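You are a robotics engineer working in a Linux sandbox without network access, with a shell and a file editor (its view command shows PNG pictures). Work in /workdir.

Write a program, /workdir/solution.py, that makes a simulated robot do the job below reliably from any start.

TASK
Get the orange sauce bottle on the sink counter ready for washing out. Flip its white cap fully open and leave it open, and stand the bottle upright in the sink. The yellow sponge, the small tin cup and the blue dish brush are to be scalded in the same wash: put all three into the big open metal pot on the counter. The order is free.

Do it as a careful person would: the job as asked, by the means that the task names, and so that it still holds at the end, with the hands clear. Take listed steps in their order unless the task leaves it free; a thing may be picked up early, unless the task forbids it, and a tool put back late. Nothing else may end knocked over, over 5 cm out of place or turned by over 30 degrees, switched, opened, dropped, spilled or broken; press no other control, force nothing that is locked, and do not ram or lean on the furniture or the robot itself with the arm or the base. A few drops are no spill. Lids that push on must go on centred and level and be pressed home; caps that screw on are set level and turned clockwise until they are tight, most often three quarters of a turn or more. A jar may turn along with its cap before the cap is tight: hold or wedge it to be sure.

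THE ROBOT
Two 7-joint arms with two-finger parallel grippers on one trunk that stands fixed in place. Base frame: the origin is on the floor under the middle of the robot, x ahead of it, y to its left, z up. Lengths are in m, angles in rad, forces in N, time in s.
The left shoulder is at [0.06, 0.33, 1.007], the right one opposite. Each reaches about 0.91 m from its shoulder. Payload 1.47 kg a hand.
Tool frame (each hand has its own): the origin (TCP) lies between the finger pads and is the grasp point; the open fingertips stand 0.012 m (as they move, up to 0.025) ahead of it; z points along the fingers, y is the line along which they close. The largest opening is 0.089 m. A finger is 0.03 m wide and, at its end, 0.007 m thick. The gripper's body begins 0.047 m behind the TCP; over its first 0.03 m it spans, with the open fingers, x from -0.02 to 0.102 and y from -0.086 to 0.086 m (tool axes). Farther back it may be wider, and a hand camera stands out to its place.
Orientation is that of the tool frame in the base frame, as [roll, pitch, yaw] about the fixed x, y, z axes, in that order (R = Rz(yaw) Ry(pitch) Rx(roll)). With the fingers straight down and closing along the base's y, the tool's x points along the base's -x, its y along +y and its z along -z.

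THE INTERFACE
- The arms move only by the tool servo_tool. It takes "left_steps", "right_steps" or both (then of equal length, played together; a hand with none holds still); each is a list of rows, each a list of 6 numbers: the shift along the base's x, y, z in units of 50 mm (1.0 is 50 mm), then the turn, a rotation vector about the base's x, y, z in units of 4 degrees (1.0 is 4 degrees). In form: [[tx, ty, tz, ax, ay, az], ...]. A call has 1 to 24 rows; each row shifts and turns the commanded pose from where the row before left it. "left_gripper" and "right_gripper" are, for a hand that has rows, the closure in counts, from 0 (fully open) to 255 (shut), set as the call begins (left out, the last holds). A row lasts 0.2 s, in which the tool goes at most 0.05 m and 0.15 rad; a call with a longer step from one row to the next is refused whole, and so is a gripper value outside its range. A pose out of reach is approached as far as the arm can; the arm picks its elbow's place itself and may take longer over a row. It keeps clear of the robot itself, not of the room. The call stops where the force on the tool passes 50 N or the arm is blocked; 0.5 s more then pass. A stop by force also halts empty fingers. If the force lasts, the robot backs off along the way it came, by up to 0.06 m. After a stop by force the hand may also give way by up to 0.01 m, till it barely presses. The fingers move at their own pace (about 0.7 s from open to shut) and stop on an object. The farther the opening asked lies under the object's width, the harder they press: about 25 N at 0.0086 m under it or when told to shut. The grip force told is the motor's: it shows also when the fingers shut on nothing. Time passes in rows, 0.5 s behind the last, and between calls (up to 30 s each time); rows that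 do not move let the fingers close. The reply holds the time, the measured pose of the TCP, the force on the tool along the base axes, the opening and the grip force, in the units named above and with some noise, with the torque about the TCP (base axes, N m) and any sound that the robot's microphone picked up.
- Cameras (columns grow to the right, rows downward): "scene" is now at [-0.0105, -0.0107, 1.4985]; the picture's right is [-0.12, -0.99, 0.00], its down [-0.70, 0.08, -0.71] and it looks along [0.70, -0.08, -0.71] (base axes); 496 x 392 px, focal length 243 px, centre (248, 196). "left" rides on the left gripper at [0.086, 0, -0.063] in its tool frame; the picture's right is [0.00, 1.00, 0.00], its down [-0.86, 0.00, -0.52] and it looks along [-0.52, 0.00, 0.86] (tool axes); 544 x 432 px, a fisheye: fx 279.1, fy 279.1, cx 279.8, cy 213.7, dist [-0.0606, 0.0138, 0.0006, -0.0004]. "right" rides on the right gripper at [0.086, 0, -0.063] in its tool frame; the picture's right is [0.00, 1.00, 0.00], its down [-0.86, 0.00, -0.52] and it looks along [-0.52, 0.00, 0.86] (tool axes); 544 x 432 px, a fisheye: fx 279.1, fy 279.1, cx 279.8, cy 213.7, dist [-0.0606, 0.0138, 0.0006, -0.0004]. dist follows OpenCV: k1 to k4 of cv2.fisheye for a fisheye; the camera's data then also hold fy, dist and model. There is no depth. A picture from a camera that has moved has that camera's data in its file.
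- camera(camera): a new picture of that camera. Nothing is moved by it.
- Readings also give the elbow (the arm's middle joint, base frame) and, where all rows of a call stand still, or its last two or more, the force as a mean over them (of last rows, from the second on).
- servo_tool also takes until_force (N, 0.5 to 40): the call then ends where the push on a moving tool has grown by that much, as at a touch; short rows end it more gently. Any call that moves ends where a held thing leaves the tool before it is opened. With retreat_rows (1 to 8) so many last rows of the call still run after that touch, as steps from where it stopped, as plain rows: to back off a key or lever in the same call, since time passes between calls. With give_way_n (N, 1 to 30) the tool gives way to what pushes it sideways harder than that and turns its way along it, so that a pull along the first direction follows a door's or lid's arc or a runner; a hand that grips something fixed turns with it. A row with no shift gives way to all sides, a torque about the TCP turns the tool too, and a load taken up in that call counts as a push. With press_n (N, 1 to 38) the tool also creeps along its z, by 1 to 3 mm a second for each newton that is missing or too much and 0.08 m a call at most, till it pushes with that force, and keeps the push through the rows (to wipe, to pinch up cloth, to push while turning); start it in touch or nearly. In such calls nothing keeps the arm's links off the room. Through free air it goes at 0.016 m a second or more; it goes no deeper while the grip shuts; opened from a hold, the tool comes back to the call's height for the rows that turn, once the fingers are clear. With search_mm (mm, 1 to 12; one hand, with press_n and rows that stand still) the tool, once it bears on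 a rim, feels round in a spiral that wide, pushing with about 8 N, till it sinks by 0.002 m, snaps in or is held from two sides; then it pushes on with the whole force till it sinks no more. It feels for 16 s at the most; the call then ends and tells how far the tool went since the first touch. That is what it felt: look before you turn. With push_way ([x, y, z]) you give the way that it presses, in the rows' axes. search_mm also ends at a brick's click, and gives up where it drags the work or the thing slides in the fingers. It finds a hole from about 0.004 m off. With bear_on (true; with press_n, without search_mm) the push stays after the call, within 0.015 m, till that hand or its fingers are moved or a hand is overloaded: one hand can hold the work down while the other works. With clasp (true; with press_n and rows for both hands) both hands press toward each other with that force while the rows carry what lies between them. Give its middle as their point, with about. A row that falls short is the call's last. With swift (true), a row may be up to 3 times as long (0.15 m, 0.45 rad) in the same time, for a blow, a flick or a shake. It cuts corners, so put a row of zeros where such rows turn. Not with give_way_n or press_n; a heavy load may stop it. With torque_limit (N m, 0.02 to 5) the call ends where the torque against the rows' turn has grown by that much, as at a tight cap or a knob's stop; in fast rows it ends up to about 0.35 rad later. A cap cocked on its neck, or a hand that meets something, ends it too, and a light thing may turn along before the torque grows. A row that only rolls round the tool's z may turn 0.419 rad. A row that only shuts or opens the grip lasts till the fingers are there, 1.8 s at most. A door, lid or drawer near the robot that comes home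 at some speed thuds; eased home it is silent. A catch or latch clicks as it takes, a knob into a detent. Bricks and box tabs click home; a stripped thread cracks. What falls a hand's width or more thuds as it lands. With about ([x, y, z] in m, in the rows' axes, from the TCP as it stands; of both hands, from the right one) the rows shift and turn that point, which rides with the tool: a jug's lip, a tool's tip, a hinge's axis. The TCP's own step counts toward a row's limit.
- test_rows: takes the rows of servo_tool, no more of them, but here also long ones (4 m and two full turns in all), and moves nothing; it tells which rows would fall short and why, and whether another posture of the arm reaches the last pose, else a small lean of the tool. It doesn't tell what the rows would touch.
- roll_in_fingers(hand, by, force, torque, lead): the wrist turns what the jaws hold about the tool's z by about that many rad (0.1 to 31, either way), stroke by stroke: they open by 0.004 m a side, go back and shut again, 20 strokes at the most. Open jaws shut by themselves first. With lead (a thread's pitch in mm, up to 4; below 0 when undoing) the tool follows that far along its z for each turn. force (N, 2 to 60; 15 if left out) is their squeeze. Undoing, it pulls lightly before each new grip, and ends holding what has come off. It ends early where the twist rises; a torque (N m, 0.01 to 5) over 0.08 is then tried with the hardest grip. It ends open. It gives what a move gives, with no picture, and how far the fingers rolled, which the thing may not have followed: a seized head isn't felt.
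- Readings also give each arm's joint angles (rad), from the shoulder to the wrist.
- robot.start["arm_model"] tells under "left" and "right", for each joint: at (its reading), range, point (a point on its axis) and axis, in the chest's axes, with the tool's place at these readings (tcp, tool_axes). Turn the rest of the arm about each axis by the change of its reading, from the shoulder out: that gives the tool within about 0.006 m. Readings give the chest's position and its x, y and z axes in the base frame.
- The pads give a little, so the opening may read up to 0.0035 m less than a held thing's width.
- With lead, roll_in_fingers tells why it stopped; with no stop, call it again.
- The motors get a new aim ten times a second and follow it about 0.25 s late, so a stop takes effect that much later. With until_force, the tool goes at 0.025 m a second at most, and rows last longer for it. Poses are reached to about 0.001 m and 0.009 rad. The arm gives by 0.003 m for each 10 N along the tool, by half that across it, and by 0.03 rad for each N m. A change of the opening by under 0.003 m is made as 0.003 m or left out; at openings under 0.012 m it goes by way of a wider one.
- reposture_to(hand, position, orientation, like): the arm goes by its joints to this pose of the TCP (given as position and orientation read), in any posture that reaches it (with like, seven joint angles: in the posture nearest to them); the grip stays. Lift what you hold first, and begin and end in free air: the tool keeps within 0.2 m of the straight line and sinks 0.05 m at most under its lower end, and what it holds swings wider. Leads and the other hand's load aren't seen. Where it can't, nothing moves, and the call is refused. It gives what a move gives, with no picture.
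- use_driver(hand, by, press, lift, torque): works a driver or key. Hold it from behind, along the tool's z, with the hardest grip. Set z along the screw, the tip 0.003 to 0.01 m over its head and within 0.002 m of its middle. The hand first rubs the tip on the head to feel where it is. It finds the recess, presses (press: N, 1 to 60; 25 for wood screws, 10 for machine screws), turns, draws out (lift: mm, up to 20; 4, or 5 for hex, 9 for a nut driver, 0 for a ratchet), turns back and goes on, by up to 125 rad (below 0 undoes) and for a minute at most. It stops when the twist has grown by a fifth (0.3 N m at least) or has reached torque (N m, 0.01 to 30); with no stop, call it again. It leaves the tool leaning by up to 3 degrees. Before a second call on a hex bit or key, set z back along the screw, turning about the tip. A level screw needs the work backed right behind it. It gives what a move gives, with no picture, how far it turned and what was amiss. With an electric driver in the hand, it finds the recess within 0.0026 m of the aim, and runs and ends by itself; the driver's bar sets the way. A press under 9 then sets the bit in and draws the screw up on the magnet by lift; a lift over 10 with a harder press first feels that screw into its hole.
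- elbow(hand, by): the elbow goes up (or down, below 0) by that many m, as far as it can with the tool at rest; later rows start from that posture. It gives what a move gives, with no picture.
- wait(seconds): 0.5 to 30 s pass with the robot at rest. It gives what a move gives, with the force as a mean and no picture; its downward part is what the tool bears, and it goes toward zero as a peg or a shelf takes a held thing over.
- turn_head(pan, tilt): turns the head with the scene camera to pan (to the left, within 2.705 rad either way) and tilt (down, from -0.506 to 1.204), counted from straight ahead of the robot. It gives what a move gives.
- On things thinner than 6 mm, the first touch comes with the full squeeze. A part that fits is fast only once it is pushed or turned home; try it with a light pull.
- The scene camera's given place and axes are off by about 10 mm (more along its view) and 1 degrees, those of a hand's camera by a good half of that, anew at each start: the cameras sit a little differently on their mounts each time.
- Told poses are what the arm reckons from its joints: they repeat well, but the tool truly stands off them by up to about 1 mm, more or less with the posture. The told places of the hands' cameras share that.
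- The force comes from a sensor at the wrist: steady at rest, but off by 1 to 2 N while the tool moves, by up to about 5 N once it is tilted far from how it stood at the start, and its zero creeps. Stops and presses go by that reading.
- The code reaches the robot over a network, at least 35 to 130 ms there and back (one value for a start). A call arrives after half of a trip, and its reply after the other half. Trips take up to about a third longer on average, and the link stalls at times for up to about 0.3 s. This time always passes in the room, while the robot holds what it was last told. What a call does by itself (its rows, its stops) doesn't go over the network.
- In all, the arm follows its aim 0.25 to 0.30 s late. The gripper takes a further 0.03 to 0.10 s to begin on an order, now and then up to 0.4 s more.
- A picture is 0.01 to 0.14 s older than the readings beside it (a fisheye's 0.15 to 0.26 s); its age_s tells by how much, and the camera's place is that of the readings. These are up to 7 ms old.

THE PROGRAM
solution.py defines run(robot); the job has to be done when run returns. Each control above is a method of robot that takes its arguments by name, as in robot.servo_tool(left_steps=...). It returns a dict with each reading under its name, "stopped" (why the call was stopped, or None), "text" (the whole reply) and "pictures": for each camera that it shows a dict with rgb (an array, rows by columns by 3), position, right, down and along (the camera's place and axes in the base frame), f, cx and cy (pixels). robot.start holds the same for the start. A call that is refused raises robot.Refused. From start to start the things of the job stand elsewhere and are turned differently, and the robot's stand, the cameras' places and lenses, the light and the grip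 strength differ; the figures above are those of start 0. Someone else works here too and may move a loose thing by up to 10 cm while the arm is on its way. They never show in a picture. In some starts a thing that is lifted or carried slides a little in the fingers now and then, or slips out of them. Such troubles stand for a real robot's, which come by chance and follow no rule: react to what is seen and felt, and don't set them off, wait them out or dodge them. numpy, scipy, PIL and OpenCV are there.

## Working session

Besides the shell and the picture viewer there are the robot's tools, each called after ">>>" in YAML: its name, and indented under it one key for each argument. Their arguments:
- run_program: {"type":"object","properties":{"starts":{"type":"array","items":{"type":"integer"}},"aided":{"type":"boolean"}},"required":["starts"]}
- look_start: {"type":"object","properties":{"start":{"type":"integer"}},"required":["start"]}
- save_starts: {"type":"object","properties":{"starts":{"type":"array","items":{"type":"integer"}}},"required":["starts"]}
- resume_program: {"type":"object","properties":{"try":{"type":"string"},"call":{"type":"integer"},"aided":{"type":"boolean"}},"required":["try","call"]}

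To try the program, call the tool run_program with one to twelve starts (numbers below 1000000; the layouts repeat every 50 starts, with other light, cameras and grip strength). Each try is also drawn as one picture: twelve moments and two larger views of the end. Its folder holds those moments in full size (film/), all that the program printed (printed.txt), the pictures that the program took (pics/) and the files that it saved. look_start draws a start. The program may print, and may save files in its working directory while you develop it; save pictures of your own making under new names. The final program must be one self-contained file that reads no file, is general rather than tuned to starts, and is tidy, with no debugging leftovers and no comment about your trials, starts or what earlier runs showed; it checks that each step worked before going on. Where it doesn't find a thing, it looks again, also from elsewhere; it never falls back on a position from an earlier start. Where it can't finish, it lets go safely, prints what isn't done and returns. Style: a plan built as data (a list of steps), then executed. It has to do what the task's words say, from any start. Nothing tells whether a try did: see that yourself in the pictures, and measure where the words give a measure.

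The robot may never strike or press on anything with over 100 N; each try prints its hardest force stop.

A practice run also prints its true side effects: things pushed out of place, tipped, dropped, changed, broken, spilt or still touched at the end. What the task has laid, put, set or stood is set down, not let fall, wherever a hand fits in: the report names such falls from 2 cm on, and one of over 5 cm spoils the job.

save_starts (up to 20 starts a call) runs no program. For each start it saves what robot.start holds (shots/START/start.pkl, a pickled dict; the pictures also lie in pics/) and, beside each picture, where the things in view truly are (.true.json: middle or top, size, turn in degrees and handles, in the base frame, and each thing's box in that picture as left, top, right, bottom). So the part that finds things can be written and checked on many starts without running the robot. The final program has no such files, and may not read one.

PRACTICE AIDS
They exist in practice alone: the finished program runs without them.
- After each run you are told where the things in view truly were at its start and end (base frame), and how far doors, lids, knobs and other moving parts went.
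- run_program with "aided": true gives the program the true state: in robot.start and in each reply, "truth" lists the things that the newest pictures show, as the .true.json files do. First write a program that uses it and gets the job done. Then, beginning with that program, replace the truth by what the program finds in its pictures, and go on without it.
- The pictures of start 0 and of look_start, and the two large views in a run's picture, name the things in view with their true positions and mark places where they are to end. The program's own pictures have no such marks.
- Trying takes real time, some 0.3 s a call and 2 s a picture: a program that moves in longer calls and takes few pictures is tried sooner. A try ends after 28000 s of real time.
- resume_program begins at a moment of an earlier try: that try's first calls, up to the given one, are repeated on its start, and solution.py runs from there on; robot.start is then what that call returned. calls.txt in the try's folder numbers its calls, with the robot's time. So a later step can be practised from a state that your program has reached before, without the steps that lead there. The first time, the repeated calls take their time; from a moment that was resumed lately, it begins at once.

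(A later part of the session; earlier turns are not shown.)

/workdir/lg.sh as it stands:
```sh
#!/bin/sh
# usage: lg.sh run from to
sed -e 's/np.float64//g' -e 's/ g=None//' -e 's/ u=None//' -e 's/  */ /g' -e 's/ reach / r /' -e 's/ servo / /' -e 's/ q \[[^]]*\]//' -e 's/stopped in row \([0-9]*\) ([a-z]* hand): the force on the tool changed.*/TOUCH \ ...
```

>>> run_program:
  starts: [2,3,4,5,6,7,8,9,10,11,12,13]

```text
start 2: the program ran to its end; ended at 438 s after 223 calls; force stops 0; side effects: none; picture: runs/015_start2/film.png
truly, at the start (base frame, m): 
truly, at the end (base frame, m): burger sauce bottle flip lid middle [0.723, -0.323, 0.907], turned to 150.0 degrees (shut 0.0, open 150.0); burger sauce bottle middle [0.683, -0.326, 0.802], turned -86.0 degrees; stock pot middle [0.727, 0.035, 0.92], turned -50.0 degrees; dish brush middle [0.728, 0.038, 0.899], turned 10.0 degrees; printed tea towel middle [0.614, 0.4, 0.831], its own corners [[0.514, 0.242, 0.831], [0.522, 0.243, 0.833], [0.497, 0.54, 0.833], [0.497, 0.539, 0.831]], 52% lying open
truly, parts that move: burger sauce bottle flip lid turns from 0 (shut) to 150 (open) degrees: -0 at the start, -0 to 150 on the way, 150 at the end; kitchen tap turns from 0 (shut) to 180 (open) degrees: -0 at the start, -0 to -0 on the way, -0 at the end; tap spout turns from -45 (shut) to 45 (open) degrees: 0 at the start, 0 to 0 on the way, 0 at the end
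survey 57 [ 0.72 -0.33] bo [-0.221  0.515] -175 br [-0.207  0.275] 90 sp [-0.187 -0.217] 59 cu [-0.027  0.546] 0
cap 6 0.0
cap -150 156.0
cap -176 150.0
real 1159 views 39

start 3: the program ran to its end; ended at 439 s after 224 calls; force stops 0; side effects: none; picture: runs/015_start3/film.png
truly, at the start (base frame, m): 
truly, at the end (base frame, m): burger sauce bottle flip lid middle [0.723, -0.225, 0.908], turned to 150.0 degrees (shut 0.0, open 150.0); burger sauce bottle middle [0.684, -0.226, 0.802], turned -88.0 degrees; stock pot middle [0.726, 0.135, 0.92], turned -50.0 degrees; printed tea towel middle [0.614, 0.5, 0.831], its own corners [[0.514, 0.342, 0.831], [0.522, 0.343, 0.833], [0.497, 0.64, 0.833], [0.497, 0.639, 0.831]], 52% lying open; tap spout middle [0.75, -0.438, 1.177], turned to 0.0 degrees (shut -45.0, open 45.0); kitchen tap middle [0.75, -0.412, 1.04], turned to -0.0 degrees (shut 0.0, open 180.0)
truly, parts that move: burger sauce bottle flip lid turns from 0 (shut) to 150 (open) degrees: -0 at the start, -0 to 150 on the way, 150 at the end; tap spout turns from -45 (shut) to 45 (open) degrees: 0 at the start, 0 to 0 on the way, 0 at the end; kitchen tap turns from 0 (shut) to 180 (open) degrees: -0 at the start, -0 to -0 on the way, -0 at the end
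survey 58 [ 0.72 -0.22] bo [-0.224  0.475] -175 br [-0.206  0.272] 90 sp [-0.186 -0.217] 60 cu [-0.027  0.541] 0
cap -174 0.0
cap -150 156.0
cap -176 150.0
real 1136 views 39

start 4: the program ran to its end; ended at 427 s after 221 calls; force stops 0; side effects: none; picture: runs/015_start4/film.png
truly, at the start (base frame, m): 
truly, at the end (base frame, m): burger sauce bottle flip lid middle [0.622, -0.222, 0.908], turned to 150.0 degrees (shut 0.0, open 150.0); burger sauce bottle middle [0.583, -0.227, 0.802], turned -82.0 degrees; stock pot middle [0.627, 0.135, 0.92], turned -50.0 degrees; dish brush middle [0.629, 0.137, 0.907], turned -119.0 degrees; tap spout middle [0.65, -0.438, 1.177], turned to 0.0 degrees (shut -45.0, open 45.0); kitchen tap middle [0.65, -0.412, 1.04], turned to -0.0 degrees (shut 0.0, open 180.0); printed tea towel middle [0.514, 0.5, 0.831], its own corners [[0.414, 0.342, 0.831], [0.422, 0.343, 0.833], [0.397, 0.64, 0.833], [0.397, 0.639, 0.831]], 52% lying open
truly, parts that move: burger sauce bottle flip lid turns from 0 (shut) to 150 (open) degrees: -0 at the start, -0 to 150 on the way, 150 at the end; tap spout turns from -45 (shut) to 45 (open) degrees: 0 at the start, 0 to 0 on the way, 0 at the end; kitchen tap turns from 0 (shut) to 180 (open) degrees: -0 at the start, -0 to -0 on the way, -0 at the end
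survey 57 [ 0.62 -0.23] bo [-0.188  0.506] 90 br [-0.224  0.286] -87 sp [-0.188 -0.217] 60 cu [-0.029  0.544] 0
cap -91 0.0
cap -146 150.0
cap -171 135.0
real 1140 views 39

start 5: the program ran to its end; ended at 744 s after 387 calls; force stops 0; side effects: none; picture: runs/015_start5/film.png
truly, at the start (base frame, m): 
truly, at the end (base frame, m): burger sauce bottle flip lid middle [0.722, -0.319, 0.908], turned to 150.0 degrees (shut 0.0, open 150.0); burger sauce bottle middle [0.683, -0.324, 0.802], turned -82.0 degrees; stock pot middle [0.727, 0.035, 0.92], turned -50.0 degrees; dish brush middle [0.728, 0.035, 0.9], turned 9.0 degrees; printed tea towel middle [0.614, 0.4, 0.831], its own corners [[0.514, 0.242, 0.831], [0.522, 0.243, 0.833], [0.497, 0.54, 0.833], [0.497, 0.539, 0.831]], 52% lying open
truly, parts that move: burger sauce bottle flip lid turns from 0 (shut) to 150 (open) degrees: -0 at the start, -0 to 150 on the way, 150 at the end; kitchen tap turns from 0 (shut) to 180 (open) degrees: -0 at the start, -0 to -0 on the way, -0 at the end; tap spout turns from -45 (shut) to 45 (open) degrees: 0 at the start, 0 to 0 on the way, 0 at the end
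survey 58 [ 0.72 -0.33] bo [-0.188  0.505] -89 br [-0.215  0.283] 91 sp [-0.186 -0.215] 60 cu [-0.03   0.544] 0
cap -91 0.0
cap -148 0.0
Trouble in the step 'flip the cap fully open': the lid isn't fully open
survey 434 [ 0.72 -0.33] bo [-0.192  0.28 ] -146
cap -146 0.0
cap -147 0.0
Trouble in the step 'flip the cap fully open': the lid isn't fully open
survey 585 [ 0.72 -0.33] bo [-0.194  0.28 ] -148
cap -147 0.0
cap -147 150.0
cap -172 147.0
real 1812 views 73

start 6: the program ran to its end; ended at 430 s after 223 calls; force stops 0; side effects: none; picture: runs/015_start6/film.png
truly, at the start (base frame, m): 
truly, at the end (base frame, m): burger sauce bottle flip lid middle [0.722, -0.32, 0.908], turned to 150.0 degrees (shut 0.0, open 150.0); burger sauce bottle middle [0.683, -0.326, 0.802], turned -81.0 degrees; stock pot middle [0.727, 0.035, 0.92], turned -50.0 degrees; dish brush middle [0.729, 0.036, 0.902], turned 7.0 degrees; printed tea towel middle [0.614, 0.4, 0.831], its own corners [[0.514, 0.242, 0.831], [0.522, 0.243, 0.833], [0.497, 0.54, 0.833], [0.497, 0.539, 0.831]], 52% lying open
truly, parts that move: burger sauce bottle flip lid turns from 0 (shut) to 150 (open) degrees: -0 at the start, -0 to 150 on the way, 150 at the end; kitchen tap turns from 0 (shut) to 180 (open) degrees: -0 at the start, -0 to -0 on the way, -0 at the end; tap spout turns from -45 (shut) to 45 (open) degrees: 0 at the start, 0 to 0 on the way, 0 at the end
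survey 56 [ 0.72 -0.33] bo [-0.222  0.486] 174 br [-0.206  0.274] 90 sp [-0.186 -0.218] 60 cu [-0.026  0.543] 0
cap -8 0.0
cap -146 156.0
cap -169 138.0
real 1181 views 39

start 7: the program ran to its end; ended at 843 s after 446 calls; force stops 0; side effects: none; picture: runs/015_start7/film.png
truly, at the start (base frame, m): 
truly, at the end (base frame, m): burger sauce bottle flip lid middle [0.634, -0.325, 0.904], turned to -0.0 degrees (shut 0.0, open 150.0); burger sauce bottle middle [0.634, -0.325, 0.802], turned -113.0 degrees; kitchen sink top [0.668, -0.325, 0.703], turned 0.0 degrees; kitchen sponge middle [0.656, 0.086, 0.848]; stock pot middle [0.677, 0.035, 0.92], turned -50.0 degrees; tin cup middle [0.65, -0.008, 0.861], turned -55.0 degrees; dish brush middle [0.504, 0.028, 0.85], turned 89.0 degrees; printed tea towel middle [0.564, 0.4, 0.831], its own corners [[0.464, 0.242, 0.831], [0.472, 0.243, 0.833], [0.447, 0.54, 0.833], [0.447, 0.539, 0.831]], 52% lying open; tap spout middle [0.7, -0.538, 1.177], turned to 0.0 degrees (shut -45.0, open 45.0); kitchen tap middle [0.7, -0.512, 1.04], turned to -0.0 degrees (shut 0.0, open 180.0)
truly, parts that move: burger sauce bottle flip lid turns from 0 (shut) to 150 (open) degrees: -0 at the start, -0 to 0.1 on the way, -0 at the end; tap spout turns from -45 (shut) to 45 (open) degrees: 0 at the start, 0 to 0 on the way, 0 at the end; kitchen tap turns from 0 (shut) to 180 (open) degrees: -0 at the start, -0 to -0 on the way, -0 at the end
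survey 59 [ 0.67 -0.33] bo [-0.233  0.468] 177 br [-0.207  0.273] 90 sp [-0.188 -0.22 ] 59 cu [-0.028  0.543] 0
Trouble in the step 'put the brush into the pot': the brush isn't where it was
survey 279 [ 0.67 -0.33] bo [-0.233  0.468] 177 br [-0.163  0.351] 89
Trouble in the step 'put the brush into the pot': neither hand can move the brush
survey 335 [ 0.67 -0.33] bo [-0.233  0.468] 176 br [-0.163  0.351] 89
Trouble in the step 'put the brush into the pot': neither hand can move the brush
survey 393 [ 0.67 -0.33] bo [-0.233  0.468] 177 br [-0.163  0.351] 89
Trouble in the step 'put the brush into the pot': neither hand can move the brush
survey 452 [ 0.67 -0.33] bo [-0.233  0.468] 177 br [-0.163  0.35 ] 89
cap 177 0.0
Trouble in the step 'flip the cap fully open': the bottle can't be brought between the hands
survey 529 [ 0.67 -0.33] bo [-0.233  0.468] 176 br [-0.163  0.351] 89
cap 177 0.0
Trouble in the step 'flip the cap fully open': the bottle can't be brought between the hands
survey 605 [ 0.67 -0.33] bo [-0.233  0.468] 177 br [-0.163  0.351] 89
cap 177 0.0
Trouble in the step 'flip the cap fully open': the bottle can't be brought between the hands
survey 684 [ 0.67 -0.33] bo [-0.233  0.468] 177 br [-0.163  0.351] 89
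cap 177 0.0
Trouble in the step 'flip the cap fully open': the bottle can't be brought between the hands
survey 763 [ 0.67 -0.33] bo [-0.233  0.468] 176 br [-0.163  0.35 ] 89
cap 158 0.0
Not done: put the brush into the pot
Not done: flip the cap fully open
real 2110 views 111

start 8: the program ran to its end; ended at 558 s after 302 calls; force stops 0; side effects: none; picture: runs/015_start8/film.png
truly, at the start (base frame, m): 
truly, at the end (base frame, m): burger sauce bottle flip lid middle [0.474, 0.055, 1.03], turned to -0.0 degrees (shut 0.0, open 150.0); burger sauce bottle middle [0.474, 0.055, 0.928], turned -55.0 degrees; kitchen sink top [0.668, -0.225, 0.703], turned 0.0 degrees; kitchen sponge middle [0.651, 0.183, 0.848]; stock pot middle [0.677, 0.135, 0.92], turned -50.0 degrees; tin cup middle [0.655, 0.087, 0.861], turned 6.0 degrees; dish brush middle [0.682, 0.138, 0.901], turned -48.0 degrees; kitchen tap middle [0.7, -0.412, 1.04], turned to -0.0 degrees (shut 0.0, open 180.0); tap spout middle [0.7, -0.438, 1.177], turned to 0.0 degrees (shut -45.0, open 45.0); printed tea towel middle [0.564, 0.5, 0.831], its own corners [[0.464, 0.342, 0.831], [0.472, 0.343, 0.833], [0.447, 0.64, 0.833], [0.447, 0.639, 0.831]], 52% lying open
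truly, parts that move: burger sauce bottle flip lid turns from 0 (shut) to 150 (open) degrees: -0 at the start, -0 to -0 on the way, -0 at the end; tap spout turns from -45 (shut) to 45 (open) degrees: 0 at the start, 0 to 0 on the way, 0 at the end; kitchen tap turns from 0 (shut) to 180 (open) degrees: -0 at the start, -0 to -0 on the way, -0 at the end
survey 57 [ 0.67 -0.23] bo [-0.226  0.499] -177 br [-0.206  0.273] 90 sp [-0.186 -0.218] 60 cu [-0.025  0.544] 0
Trouble in the step 'put the cup into the pot': the brush isn't where it was
survey 218 [ 0.67 -0.23] bo [-0.226  0.499] -176 br [-0.206  0.274] 90 cu [-0.026  0.545] 0
cap 4 0.0
Trouble in the step 'flip the cap fully open': the right arm didn't get there: out of reach
Trouble in the step 'look round': reposture_to was refused: it found no way there; nothing moved
Trouble in the step 'look round': the right arm didn't get there: out of reach
Trouble in the step 'look round': reposture_to was refused: it found no way there; nothing moved
Trouble in the step 'look round': the right arm didn't get there: out of reach
Not done: flip the cap fully open
Not done: stand the bottle in the sink
Not done: take the hands away
real 1366 views 58

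start 9: the program ran to its end; ended at 593 s after 308 calls; force stops 0; side effects: none; picture: runs/015_start9/film.png
truly, at the start (base frame, m): 
truly, at the end (base frame, m): burger sauce bottle flip lid middle [0.671, -0.219, 0.908], turned to 150.0 degrees (shut 0.0, open 150.0); burger sauce bottle middle [0.632, -0.224, 0.802], turned -82.0 degrees; stock pot middle [0.677, 0.135, 0.92], turned -50.0 degrees; dish brush middle [0.685, 0.142, 0.903], turned -45.0 degrees; tap spout middle [0.7, -0.438, 1.177], turned to 0.0 degrees (shut -45.0, open 45.0); printed tea towel middle [0.564, 0.5, 0.831], its own corners [[0.464, 0.342, 0.831], [0.472, 0.343, 0.833], [0.447, 0.64, 0.833], [0.447, 0.639, 0.831]], 52% lying open; kitchen tap middle [0.7, -0.412, 1.04], turned to -0.0 degrees (shut 0.0, open 180.0)
truly, parts that move: burger sauce bottle flip lid turns from 0 (shut) to 150 (open) degrees: -0 at the start, -0 to 150 on the way, 150 at the end; tap spout turns from -45 (shut) to 45 (open) degrees: 0 at the start, 0 to 0 on the way, 0 at the end; kitchen tap turns from 0 (shut) to 180 (open) degrees: -0 at the start, -0 to -0 on the way, -0 at the end
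survey 57 [ 0.67 -0.22] bo [-0.226  0.484] -173 br [-0.206  0.271] 90 sp [-0.187 -0.218] 60 cu [-0.026  0.541] 0
Trouble in the step 'put the sponge into the pot': the fingers missed the sponge
survey 181 [ 0.67 -0.22] bo [-0.226  0.484] -173 br [-0.206  0.271] 90 sp [-0.209  0.081] 89 cu [-0.026  0.541] 0
Trouble in the step 'put the cup into the pot': the brush isn't where it was
survey 300 [ 0.67 -0.22] bo [-0.226  0.484] -173 br [-0.206  0.271] 90 cu [-0.029  0.541] 0
cap 8 0.0
cap -147 156.0
cap -169 150.0
real 1483 views 60

start 10: the program ran to its end; ended at 527 s after 273 calls; force stops 0; side effects: none; picture: runs/015_start10/film.png
truly, at the start (base frame, m): 
truly, at the end (base frame, m): burger sauce bottle flip lid middle [0.721, -0.275, 0.907], turned to 150.0 degrees (shut 0.0, open 150.0); burger sauce bottle middle [0.682, -0.275, 0.802], turned -91.0 degrees; kitchen sink top [0.718, -0.275, 0.703], turned 0.0 degrees; kitchen sponge middle [0.705, 0.131, 0.848]; stock pot middle [0.727, 0.085, 0.92], turned -50.0 degrees; tin cup middle [0.704, 0.036, 0.861], turned -5.0 degrees; dish brush middle [0.729, 0.08, 0.902], turned 7.0 degrees; printed tea towel middle [0.614, 0.45, 0.831], its own corners [[0.514, 0.292, 0.831], [0.522, 0.293, 0.833], [0.497, 0.59, 0.833], [0.497, 0.589, 0.831]], 52% lying open; tap spout middle [0.75, -0.488, 1.177], turned to 0.0 degrees (shut -45.0, open 45.0)
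truly, parts that move: burger sauce bottle flip lid turns from 0 (shut) to 150 (open) degrees: -0 at the start, -0 to 150 on the way, 150 at the end; tap spout turns from -45 (shut) to 45 (open) degrees: 0 at the start, 0 to 0 on the way, 0 at the end; kitchen tap turns from 0 (shut) to 180 (open) degrees: -0 at the start, -0 to -0 on the way, -0 at the end
survey 57 [ 0.72 -0.28] bo [-0.187  0.505] -88 br [-0.214  0.32 ] 91 sp [-0.184 -0.218] 61 cu [-0.027  0.542] 0
cap -91 0.0
cap -152 153.0
Trouble in the step 'stand the bottle in the sink': the bottle has touched something
survey 460 [ 0.72 -0.28] bo [-0.189  0.283] -156
cap -179 153.0
real 1341 views 50

start 11: the program ran to its end; ended at 431 s after 221 calls; force stops 0; side effects: none; picture: runs/015_start11/film.png
truly, at the start (base frame, m): 
truly, at the end (base frame, m): burger sauce bottle flip lid middle [0.725, -0.321, 0.907], turned to 150.0 degrees (shut 0.0, open 150.0); burger sauce bottle middle [0.686, -0.324, 0.802], turned -85.0 degrees; stock pot middle [0.727, 0.035, 0.92], turned -50.0 degrees; dish brush middle [0.729, 0.036, 0.901], turned 8.0 degrees; printed tea towel middle [0.614, 0.4, 0.831], its own corners [[0.514, 0.242, 0.831], [0.522, 0.243, 0.833], [0.497, 0.54, 0.833], [0.497, 0.539, 0.831]], 52% lying open
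truly, parts that move: burger sauce bottle flip lid turns from 0 (shut) to 150 (open) degrees: -0 at the start, -0 to 150 on the way, 150 at the end; kitchen tap turns from 0 (shut) to 180 (open) degrees: -0 at the start, -0 to -0 on the way, -0 at the end; tap spout turns from -45 (shut) to 45 (open) degrees: 0 at the start, 0 to 0 on the way, 0 at the end
survey 57 [ 0.72 -0.32] bo [-0.227  0.48 ] 167 br [-0.208  0.272] 90 sp [-0.187 -0.217] 59 cu [-0.029  0.543] 0
cap -11 0.0
cap -151 150.0
cap -174 147.0
real 1140 views 39

start 12: the program ran to its end; ended at 428 s after 224 calls; force stops 0; side effects: none; picture: runs/015_start12/film.png
truly, at the start (base frame, m): 
truly, at the end (base frame, m): burger sauce bottle flip lid middle [0.622, -0.269, 0.908], turned to 150.0 degrees (shut 0.0, open 150.0); burger sauce bottle middle [0.583, -0.275, 0.802], turned -81.0 degrees; stock pot middle [0.627, 0.085, 0.92], turned -50.0 degrees; dish brush middle [0.629, 0.084, 0.9], turned 9.0 degrees; tap spout middle [0.65, -0.488, 1.177], turned to 0.0 degrees (shut -45.0, open 45.0); printed tea towel middle [0.514, 0.45, 0.831], its own corners [[0.414, 0.292, 0.831], [0.422, 0.293, 0.833], [0.397, 0.59, 0.833], [0.397, 0.589, 0.831]], 52% lying open; kitchen tap middle [0.65, -0.462, 1.04], turned to -0.0 degrees (shut 0.0, open 180.0)
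truly, parts that move: burger sauce bottle flip lid turns from 0 (shut) to 150 (open) degrees: -0 at the start, -0 to 150 on the way, 150 at the end; tap spout turns from -45 (shut) to 45 (open) degrees: 0 at the start, 0 to 0 on the way, 0 at the end; kitchen tap turns from 0 (shut) to 180 (open) degrees: -0 at the start, -0 to -0 on the way, -0 at the end
survey 58 [ 0.62 -0.27] bo [-0.222  0.483] -173 br [-0.207  0.272] 90 sp [-0.187 -0.218] 60 cu [-0.026  0.541] 0
cap 6 0.0
cap -150 156.0
cap -169 135.0
real 1121 views 39

start 13: the program ran to its end; ended at 442 s after 223 calls; force stops 0; side effects: none; picture: runs/015_start13/film.png
truly, at the start (base frame, m): 
truly, at the end (base frame, m): burger sauce bottle flip lid middle [0.723, -0.217, 0.908], turned to 150.0 degrees (shut 0.0, open 150.0); burger sauce bottle middle [0.684, -0.223, 0.802], turned -82.0 degrees; stock pot middle [0.727, 0.135, 0.92], turned -50.0 degrees; dish brush middle [0.726, 0.142, 0.902], turned 13.0 degrees; printed tea towel middle [0.614, 0.5, 0.831], its own corners [[0.514, 0.342, 0.831], [0.522, 0.343, 0.833], [0.497, 0.64, 0.833], [0.497, 0.639, 0.831]], 52% lying open; tap spout middle [0.75, -0.438, 1.177], turned to 0.0 degrees (shut -45.0, open 45.0); kitchen tap middle [0.75, -0.412, 1.04], turned to -0.0 degrees (shut 0.0, open 180.0)
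truly, parts that move: burger sauce bottle flip lid turns from 0 (shut) to 150 (open) degrees: -0 at the start, -0 to 150 on the way, 150 at the end; tap spout turns from -45 (shut) to 45 (open) degrees: 0 at the start, 0 to 0 on the way, 0 at the end; kitchen tap turns from 0 (shut) to 180 (open) degrees: -0 at the start, -0 to -0 on the way, -0 at the end
survey 60 [ 0.72 -0.22] bo [-0.232  0.502] 167 br [-0.208  0.27 ] 90 sp [-0.186 -0.221] 60 cu [-0.029  0.539] 0
cap -13 0.0
cap -147 159.0
cap -173 150.0
real 1156 views 39
```

```bash
cd /workdir; ./lg.sh 015_start8 1 400 | awk '/CAP bottle/{s=1} s' | head -70; grep -n 'right' runs/015_start8/log.txt | tail -22 | sed 's/.*gf/gf/'
```

```text
CAP bottle [0.4395 0.2731 0.8298] yaw 3.8 lid 0 tab [(-1.3), (-17.5), (13.8), (-11.7), (-4.4), (-15.2)]
CARRY left bottle [0.4395 0.2731 0.8298] yaw 3.8 lid 0 
 grasp [0.4395 0.2731 1.0278] side 4 turn 12 lean [ 0. -0.] r 0.232 
 end [0.477 0.055 1.0278] side -150 turn -117 lean [ 0. -0.] r 0.139 tilt 0
 332.8 left n=1 g=54 -> [0.4463 0.2817 1.1327] side -129 turn -121 lean [0. 0.] r 0.153 F [0.0, 0.4, 0.1] w 0.0696 gf 0.0
 337.3 left n=18 -> [0.4658 0.2689 1.1907] side -8 turn 1 lean [ 0. -0.] r 0.095 F [0.2, 0.2, -0.2] w 0.0696 gf 0.1
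 view 38 left
CONFIRM bottle [0.4392 0.2731 0.8298] yaw 2.8 lid 0 shift [-0.3 0. 0. ] -1.1 cert [(0.81)]
WATCH []
POTLEFT False
 340.2 left n=4 -> [0.4387 0.2734 1.0981] side 4 turn 12 lean [ 0. -0.] r 0.185 F [-0.2, 0.2, 0.1] w 0.0696 gf 0.1
 view 39 left
CONFIRM bottle [0.4392 0.2732 0.8298] yaw 0.3 lid 0 shift [0. 0.1 0. ] -2.4 cert [(0.81), (0.81)]
 342.6 left n=1 -> [0.4395 0.2729 1.0832] side 0 turn 9 lean [-0. -0.] r 0.194 F [0.1, 0.2, -0.2] w 0.0696 gf 0.0
 345.6 left n=12 u=4.0 -> [0.4395 0.2731 1.028 ] side 0 turn 9 lean [0. 0.] r 0.231 F [0.1, 0.3, 0.1] w 0.0696 gf 0.1
 346.8 left n=1 g=255 -> [0.4395 0.2732 1.0279] side 0 turn 9 lean [-0. 0.] r 0.231 F [0.2, 0.9, 0.2] w 0.0392 gf 28.5
 348.0 left n=3 -> [0.4393 0.2731 1.0432] side 0 turn 9 lean [0. 0.] r 0.221 F [0.2, 0.1, -6.2] w 0.0392 gf 28.3
 353.5 left n=24 u=3.0 -> [0.4516 0.2033 1.0435] side -47 turn -29 lean [0. 0.] r 0.199 F [0.2, -0.2, -5.6] w 0.0392 gf 27.9
 358.9 left n=24 u=3.0 -> [0.4636 0.1352 1.0424] side -94 turn -69 lean [-0. 0.] r 0.172 F [-0.3, 0.2, -5.9] w 0.0392 gf 28.1
 364.5 left n=24 u=3.0 -> [0.4747 0.0654 1.0431] side -143 turn -110 lean [0. 0.] r 0.136 F [-0.2, 0.4, -6.1] w 0.0392 gf 28.1
 365.9 left n=4 u=3.0 -> [0.4768 0.0552 1.043 ] side -150 turn -117 lean [ 0. -0.] r 0.131 F [-0.7, 0.3, -5.7] w 0.0392 gf 27.8
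 367.0 left n=2 u=4.0 -> [0.4771 0.055 1.0397] side -150 turn -117 lean [ 0. -0.] r 0.133 F [-0.1, 0.4, -6.0] w 0.0392 gf 27.9
 369.3 left n=12 u=3.0 -> [0.4774 0.0552 1.0282] side -150 turn -117 lean [0. 0.] r 0.137 F [-0.1, 0.3, -5.3] w 0.0392 gf 28.3 TOUCH 9
 370.3 left n=1 g=54 -> [0.4775 0.0552 1.0284] side -150 turn -117 lean [0. 0.] r 0.137 F [0.0, 0.3, 0.0] w 0.0696 gf 0.0
 371.9 left n=5 -> [0.4781 0.0548 1.0973] side -150 turn -117 lean [0. 0.] r 0.096 F [-0.2, 0.1, -0.3] w 0.0696 gf 0.1
SET bottle [0.4765 0.0555 0.8298] yaw -150.0 lid 0
 373.0 left n=1 g=0 -> [0.4776 0.0549 1.0981] side -150 turn -117 lean [0. 0.] r 0.097 F [-0.1, 0.5, 0.0] w 0.0888 gf 0.0
 374.0 left n=2 -> [0.4667 0.0513 1.1526] side -153 turn -119 lean [-0. -0.] r 0.068 F [0.1, 0.3, -0.4] w 0.0888 gf 0.1
 view 40 left
CONFIRM bottle [0.4759 0.0551 0.8298] yaw -146.3 lid 0 shift [-0.6 -0.4 0. ] 3.7 cert [(0.75)]
 380.9 left n=24 -> [0.4481 0.0941 1.1521] side -67 turn -52 lean [-59. -39.] r 0.365 F [0.2, -0.1, 1.1] w 0.0888 gf 0.0
 383.7 left n=11 -> [0.4456 0.1012 0.9381] side -57 turn -44 lean [-67. -44.] r 0.423 F [0.1, -0.4, 1.3] w 0.0888 gf 0.0
 view 41 left
CONFIRM bottle [0.4755 0.0543 0.8298] yaw -143.4 lid 0 shift [-0.4 -0.8 0. ] 2.9 cert [(0.7), (0.44)]
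 386.3 left n=2 -> [0.4431 0.0973 0.9378] side -53 turn -38 lean [-64. -48.] r 0.425 F [0.1, -0.9, 1.3] w 0.0888 gf 0.1
 388.7 left n=9 u=3.0 -> [0.4693 0.0619 0.9292] side -53 turn -33 lean [-64. -48.] r 0.383 F [-0.1, -0.5, 1.4] w 0.0888 gf 0.0
 390.5 left n=1 g=255 -> [0.4695 0.0624 0.9293] side -53 turn -32 lean [-64. -48.] r 0.384 F [-0.1, -0.3, 1.6] w 0.05 gf 28.3
 391.9 right n=1 g=255 -> [ 0.3202 -0.4001 1.1702] side -0 turn 24 lean [ -0. -31.] r 0.292 F [0.9, -0.5, 0.0] w 0.0 gf 20.5
 395.4 right n=14 -> [ 0.3957 -0.0045 1.072 ] side 37 turn -12 lean [ 33. -44.] r 0.373 F [0.8, -0.1, 0.2] w 0.0 gf 20.4
 397.8 right n=9 -> [0.4291 0.018 1.01 ] side 37 turn -11 lean [ 43. -58.] r 0.390 F [1.4, -0.1, 0.3] w 0.0 gf 20.3
 401.4 right n=17 u=2.0 -> [0.4379 0.026 1.0101] side 37 turn -10 lean [ 43. -58.] r 0.378 F [0.5, 0.4, 0.5] w 0.0 gf 20.5 TOUCH 15
 407.0 right n=24 -> [0.4425 0.0296 1.0522] side 37 turn -9 lean [ 31. -42.] r 0.323 F [0.8, 0.0, 0.3] w 0.0 gf 20.5
 412.4 right n=24 -> [0.4735 0.0527 1.066 ] side 37 turn -9 lean [ 30. -40.] r 0.276 F [0.9, 0.2, 0.3] w 0.0 gf 20.2
 413.2 right n=1 -> [0.4746 0.054 1.0671] side 36 turn -9 lean [ 30. -40.] r 0.274 F [0.8, 0.1, 0.0] w 0.0 gf 20.6
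 force right [0.73 0.01 0.16]
 416.3 right n=6 -> [0.4821 0.0604 1.0642] side 37 turn -8 lean [ 30. -40.] r 0.267 F [0.4, -0.1, 0.5] w 0.0 gf 20.6
 force right [ 0.58 -0.13 0.34]
 418.5 right n=2 -> [0.4845 0.061 1.0633] side 37 turn -8 lean [ 30. -40.] r 0.265 F [0.9, 0.2, 0.0] w 0.0 gf 20.6
 force right [0.57 0.19 0.1 ]
 420.7 right n=2 -> [0.4869 0.0629 1.0624] side 37 turn -8 lean [ 30. -40.] r 0.263 F [0.8, -0.1, -0.2] w 0.0 gf 21.1
 force right [ 0.69 0.01 -0.11]
 422.9 right n=2 -> [0.4886 0.0632 1.0606] side 37 turn -8 lean [ 30. -40.] r 0.262 F [0.5, -0.2, -0.3] w 0.0 gf 20.3
 force right [ 0.54 -0.06 -0.13]
 425.2 right n=2 -> [0.4895 0.0647 1.0581] side 36 turn -8 lean [ 30. -40.] r 0.261 F [0.4, 0.1, 0.3] w 0.0 gf 20.9
 force right [ 0.62 -0.05 0.02]
 427.4 right n=2 -> [0.4913 0.0663 1.0572] side 37 turn -8 lean [ 30. -40.] r 0.260 F [0.3, 0.2, 0.0] w 0.0 gf 20.0
 force right [0.33 0.08 0.17]
 429.6 right n=2 -> [0.4928 0.0661 1.055 ] side 37 turn -8 lean [ 30. -40.] r 0.260 F [0.7, -0.1, 0.1] w 0.0 gf 20.2
 force right [ 0.66 -0.05 0.2 ]
 431.9 right n=2 -> [0.4942 0.0684 1.0529] side 37 turn -8 lean [ 30. -40.] r 0.259 F [0.8, -0.1, 0.0] w 0.0 gf 19.9
 force right [ 0.62 -0.03 -0.01]
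 434.3 right n=2 -> [0.4952 0.0696 1.0512] side 37 turn -8 lean [ 30. -40.] r 0.258 F [0.7, 0.0, 1.5] w 0.0 gf 20.4
 force right [0.88 0.4 1.58]
 436.5 right n=2 -> [0.4965 0.0694 1.0499] side 37 turn -8 lean [ 30. -40.] r 0.258 F [1.0, 1.2, 4.4] w 0.0 gf 21.7
 force right [1.27 1.29 4.09]
 440.8 right n=12 -> [0.428 0.019 1.1017] side 37 turn -9 lean [ 30. -40.] r 0.306 F [0.7, 0.0, 0.1] w 0.0 gf 20.3
 442.0 left n=1 g=0 -> [0.4693 0.0626 0.9293] side -53 turn -32 lean [-64. -48.] r 0.384 F [-0.1, -0.8, 1.3] w 0.0888 gf 0.0
 443.5 left n=4 -> [0.4423 0.0986 0.9371] side -53 turn -37 lean [-64. -48.] r 0.427 F [-0.1, -0.8, 1.4] w 0.0888 gf 0.2
 445.9 left n=9 -> [0.443 0.0982 1.1104] side -53 turn -37 lean [-64. -48.] r 0.420 F [-0.3, -0.8, 1.5] w 0.0888 gf 0.1
 450.2 left n=18 -> [0.3602 0.4015 1.1493] side 0 turn -20 lean [ -0. -31.] r 0.299 F [-0.8, 0.5, 0.8] w 0.0888 gf 0.1
gf 20.7 q [ 0.47  0.69  0.88  0.7   2.52 -1.65 -2.88]
265:TROUBLE the right arm didn't get there: out of reach
gf 0.1 q [ 0.46  0.69  0.88  0.7   2.52 -1.65 -2.88]
gf 0.2 q [-1.94  0.92  2.67  2.04  2.38 -1.53 -2.46]
gf 0.1 q [-1.94  0.92  2.67  2.04  2.38 -1.53 -2.45]
gf 0.2 q [-1.82  0.55  2.7   1.99  2.48 -1.32 -2.18]
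285:  view 49 right
gf 0.0 q [-0.48  0.46  1.2   1.36  2.37 -1.18 -2.41]
287:  view 50 right
gf 0.0 q [-0.16  0.49  1.    1.19  2.67 -1.51 -1.19]
289:  view 51 right
gf 0.0 q [-0.55  0.73  1.66  1.39  2.26 -1.66 -3.06]
291:TROUBLE the right arm didn't get there: out of reach
gf 0.1 q [-0.54  0.73  1.66  1.39  2.26 -1.66 -3.06]
gf 0.1 q [-1.94  0.93  2.67  2.05  2.38 -1.53 -2.44]
gf 0.1 q [-1.94  0.93  2.67  2.04  2.38 -1.53 -2.44]
gf 0.0 q [-1.82  0.55  2.7   2.    2.48 -1.32 -2.18]
311:  view 57 right
gf 0.1 q [-2.7  -0.29  2.93  1.29  3.06 -1.05 -2.87]
313:  view 58 right
gf 0.1 q [-2.65 -0.32  3.    1.22  3.08 -1.32 -1.93]
315:TROUBLE the right arm didn't get there: out of reach
```

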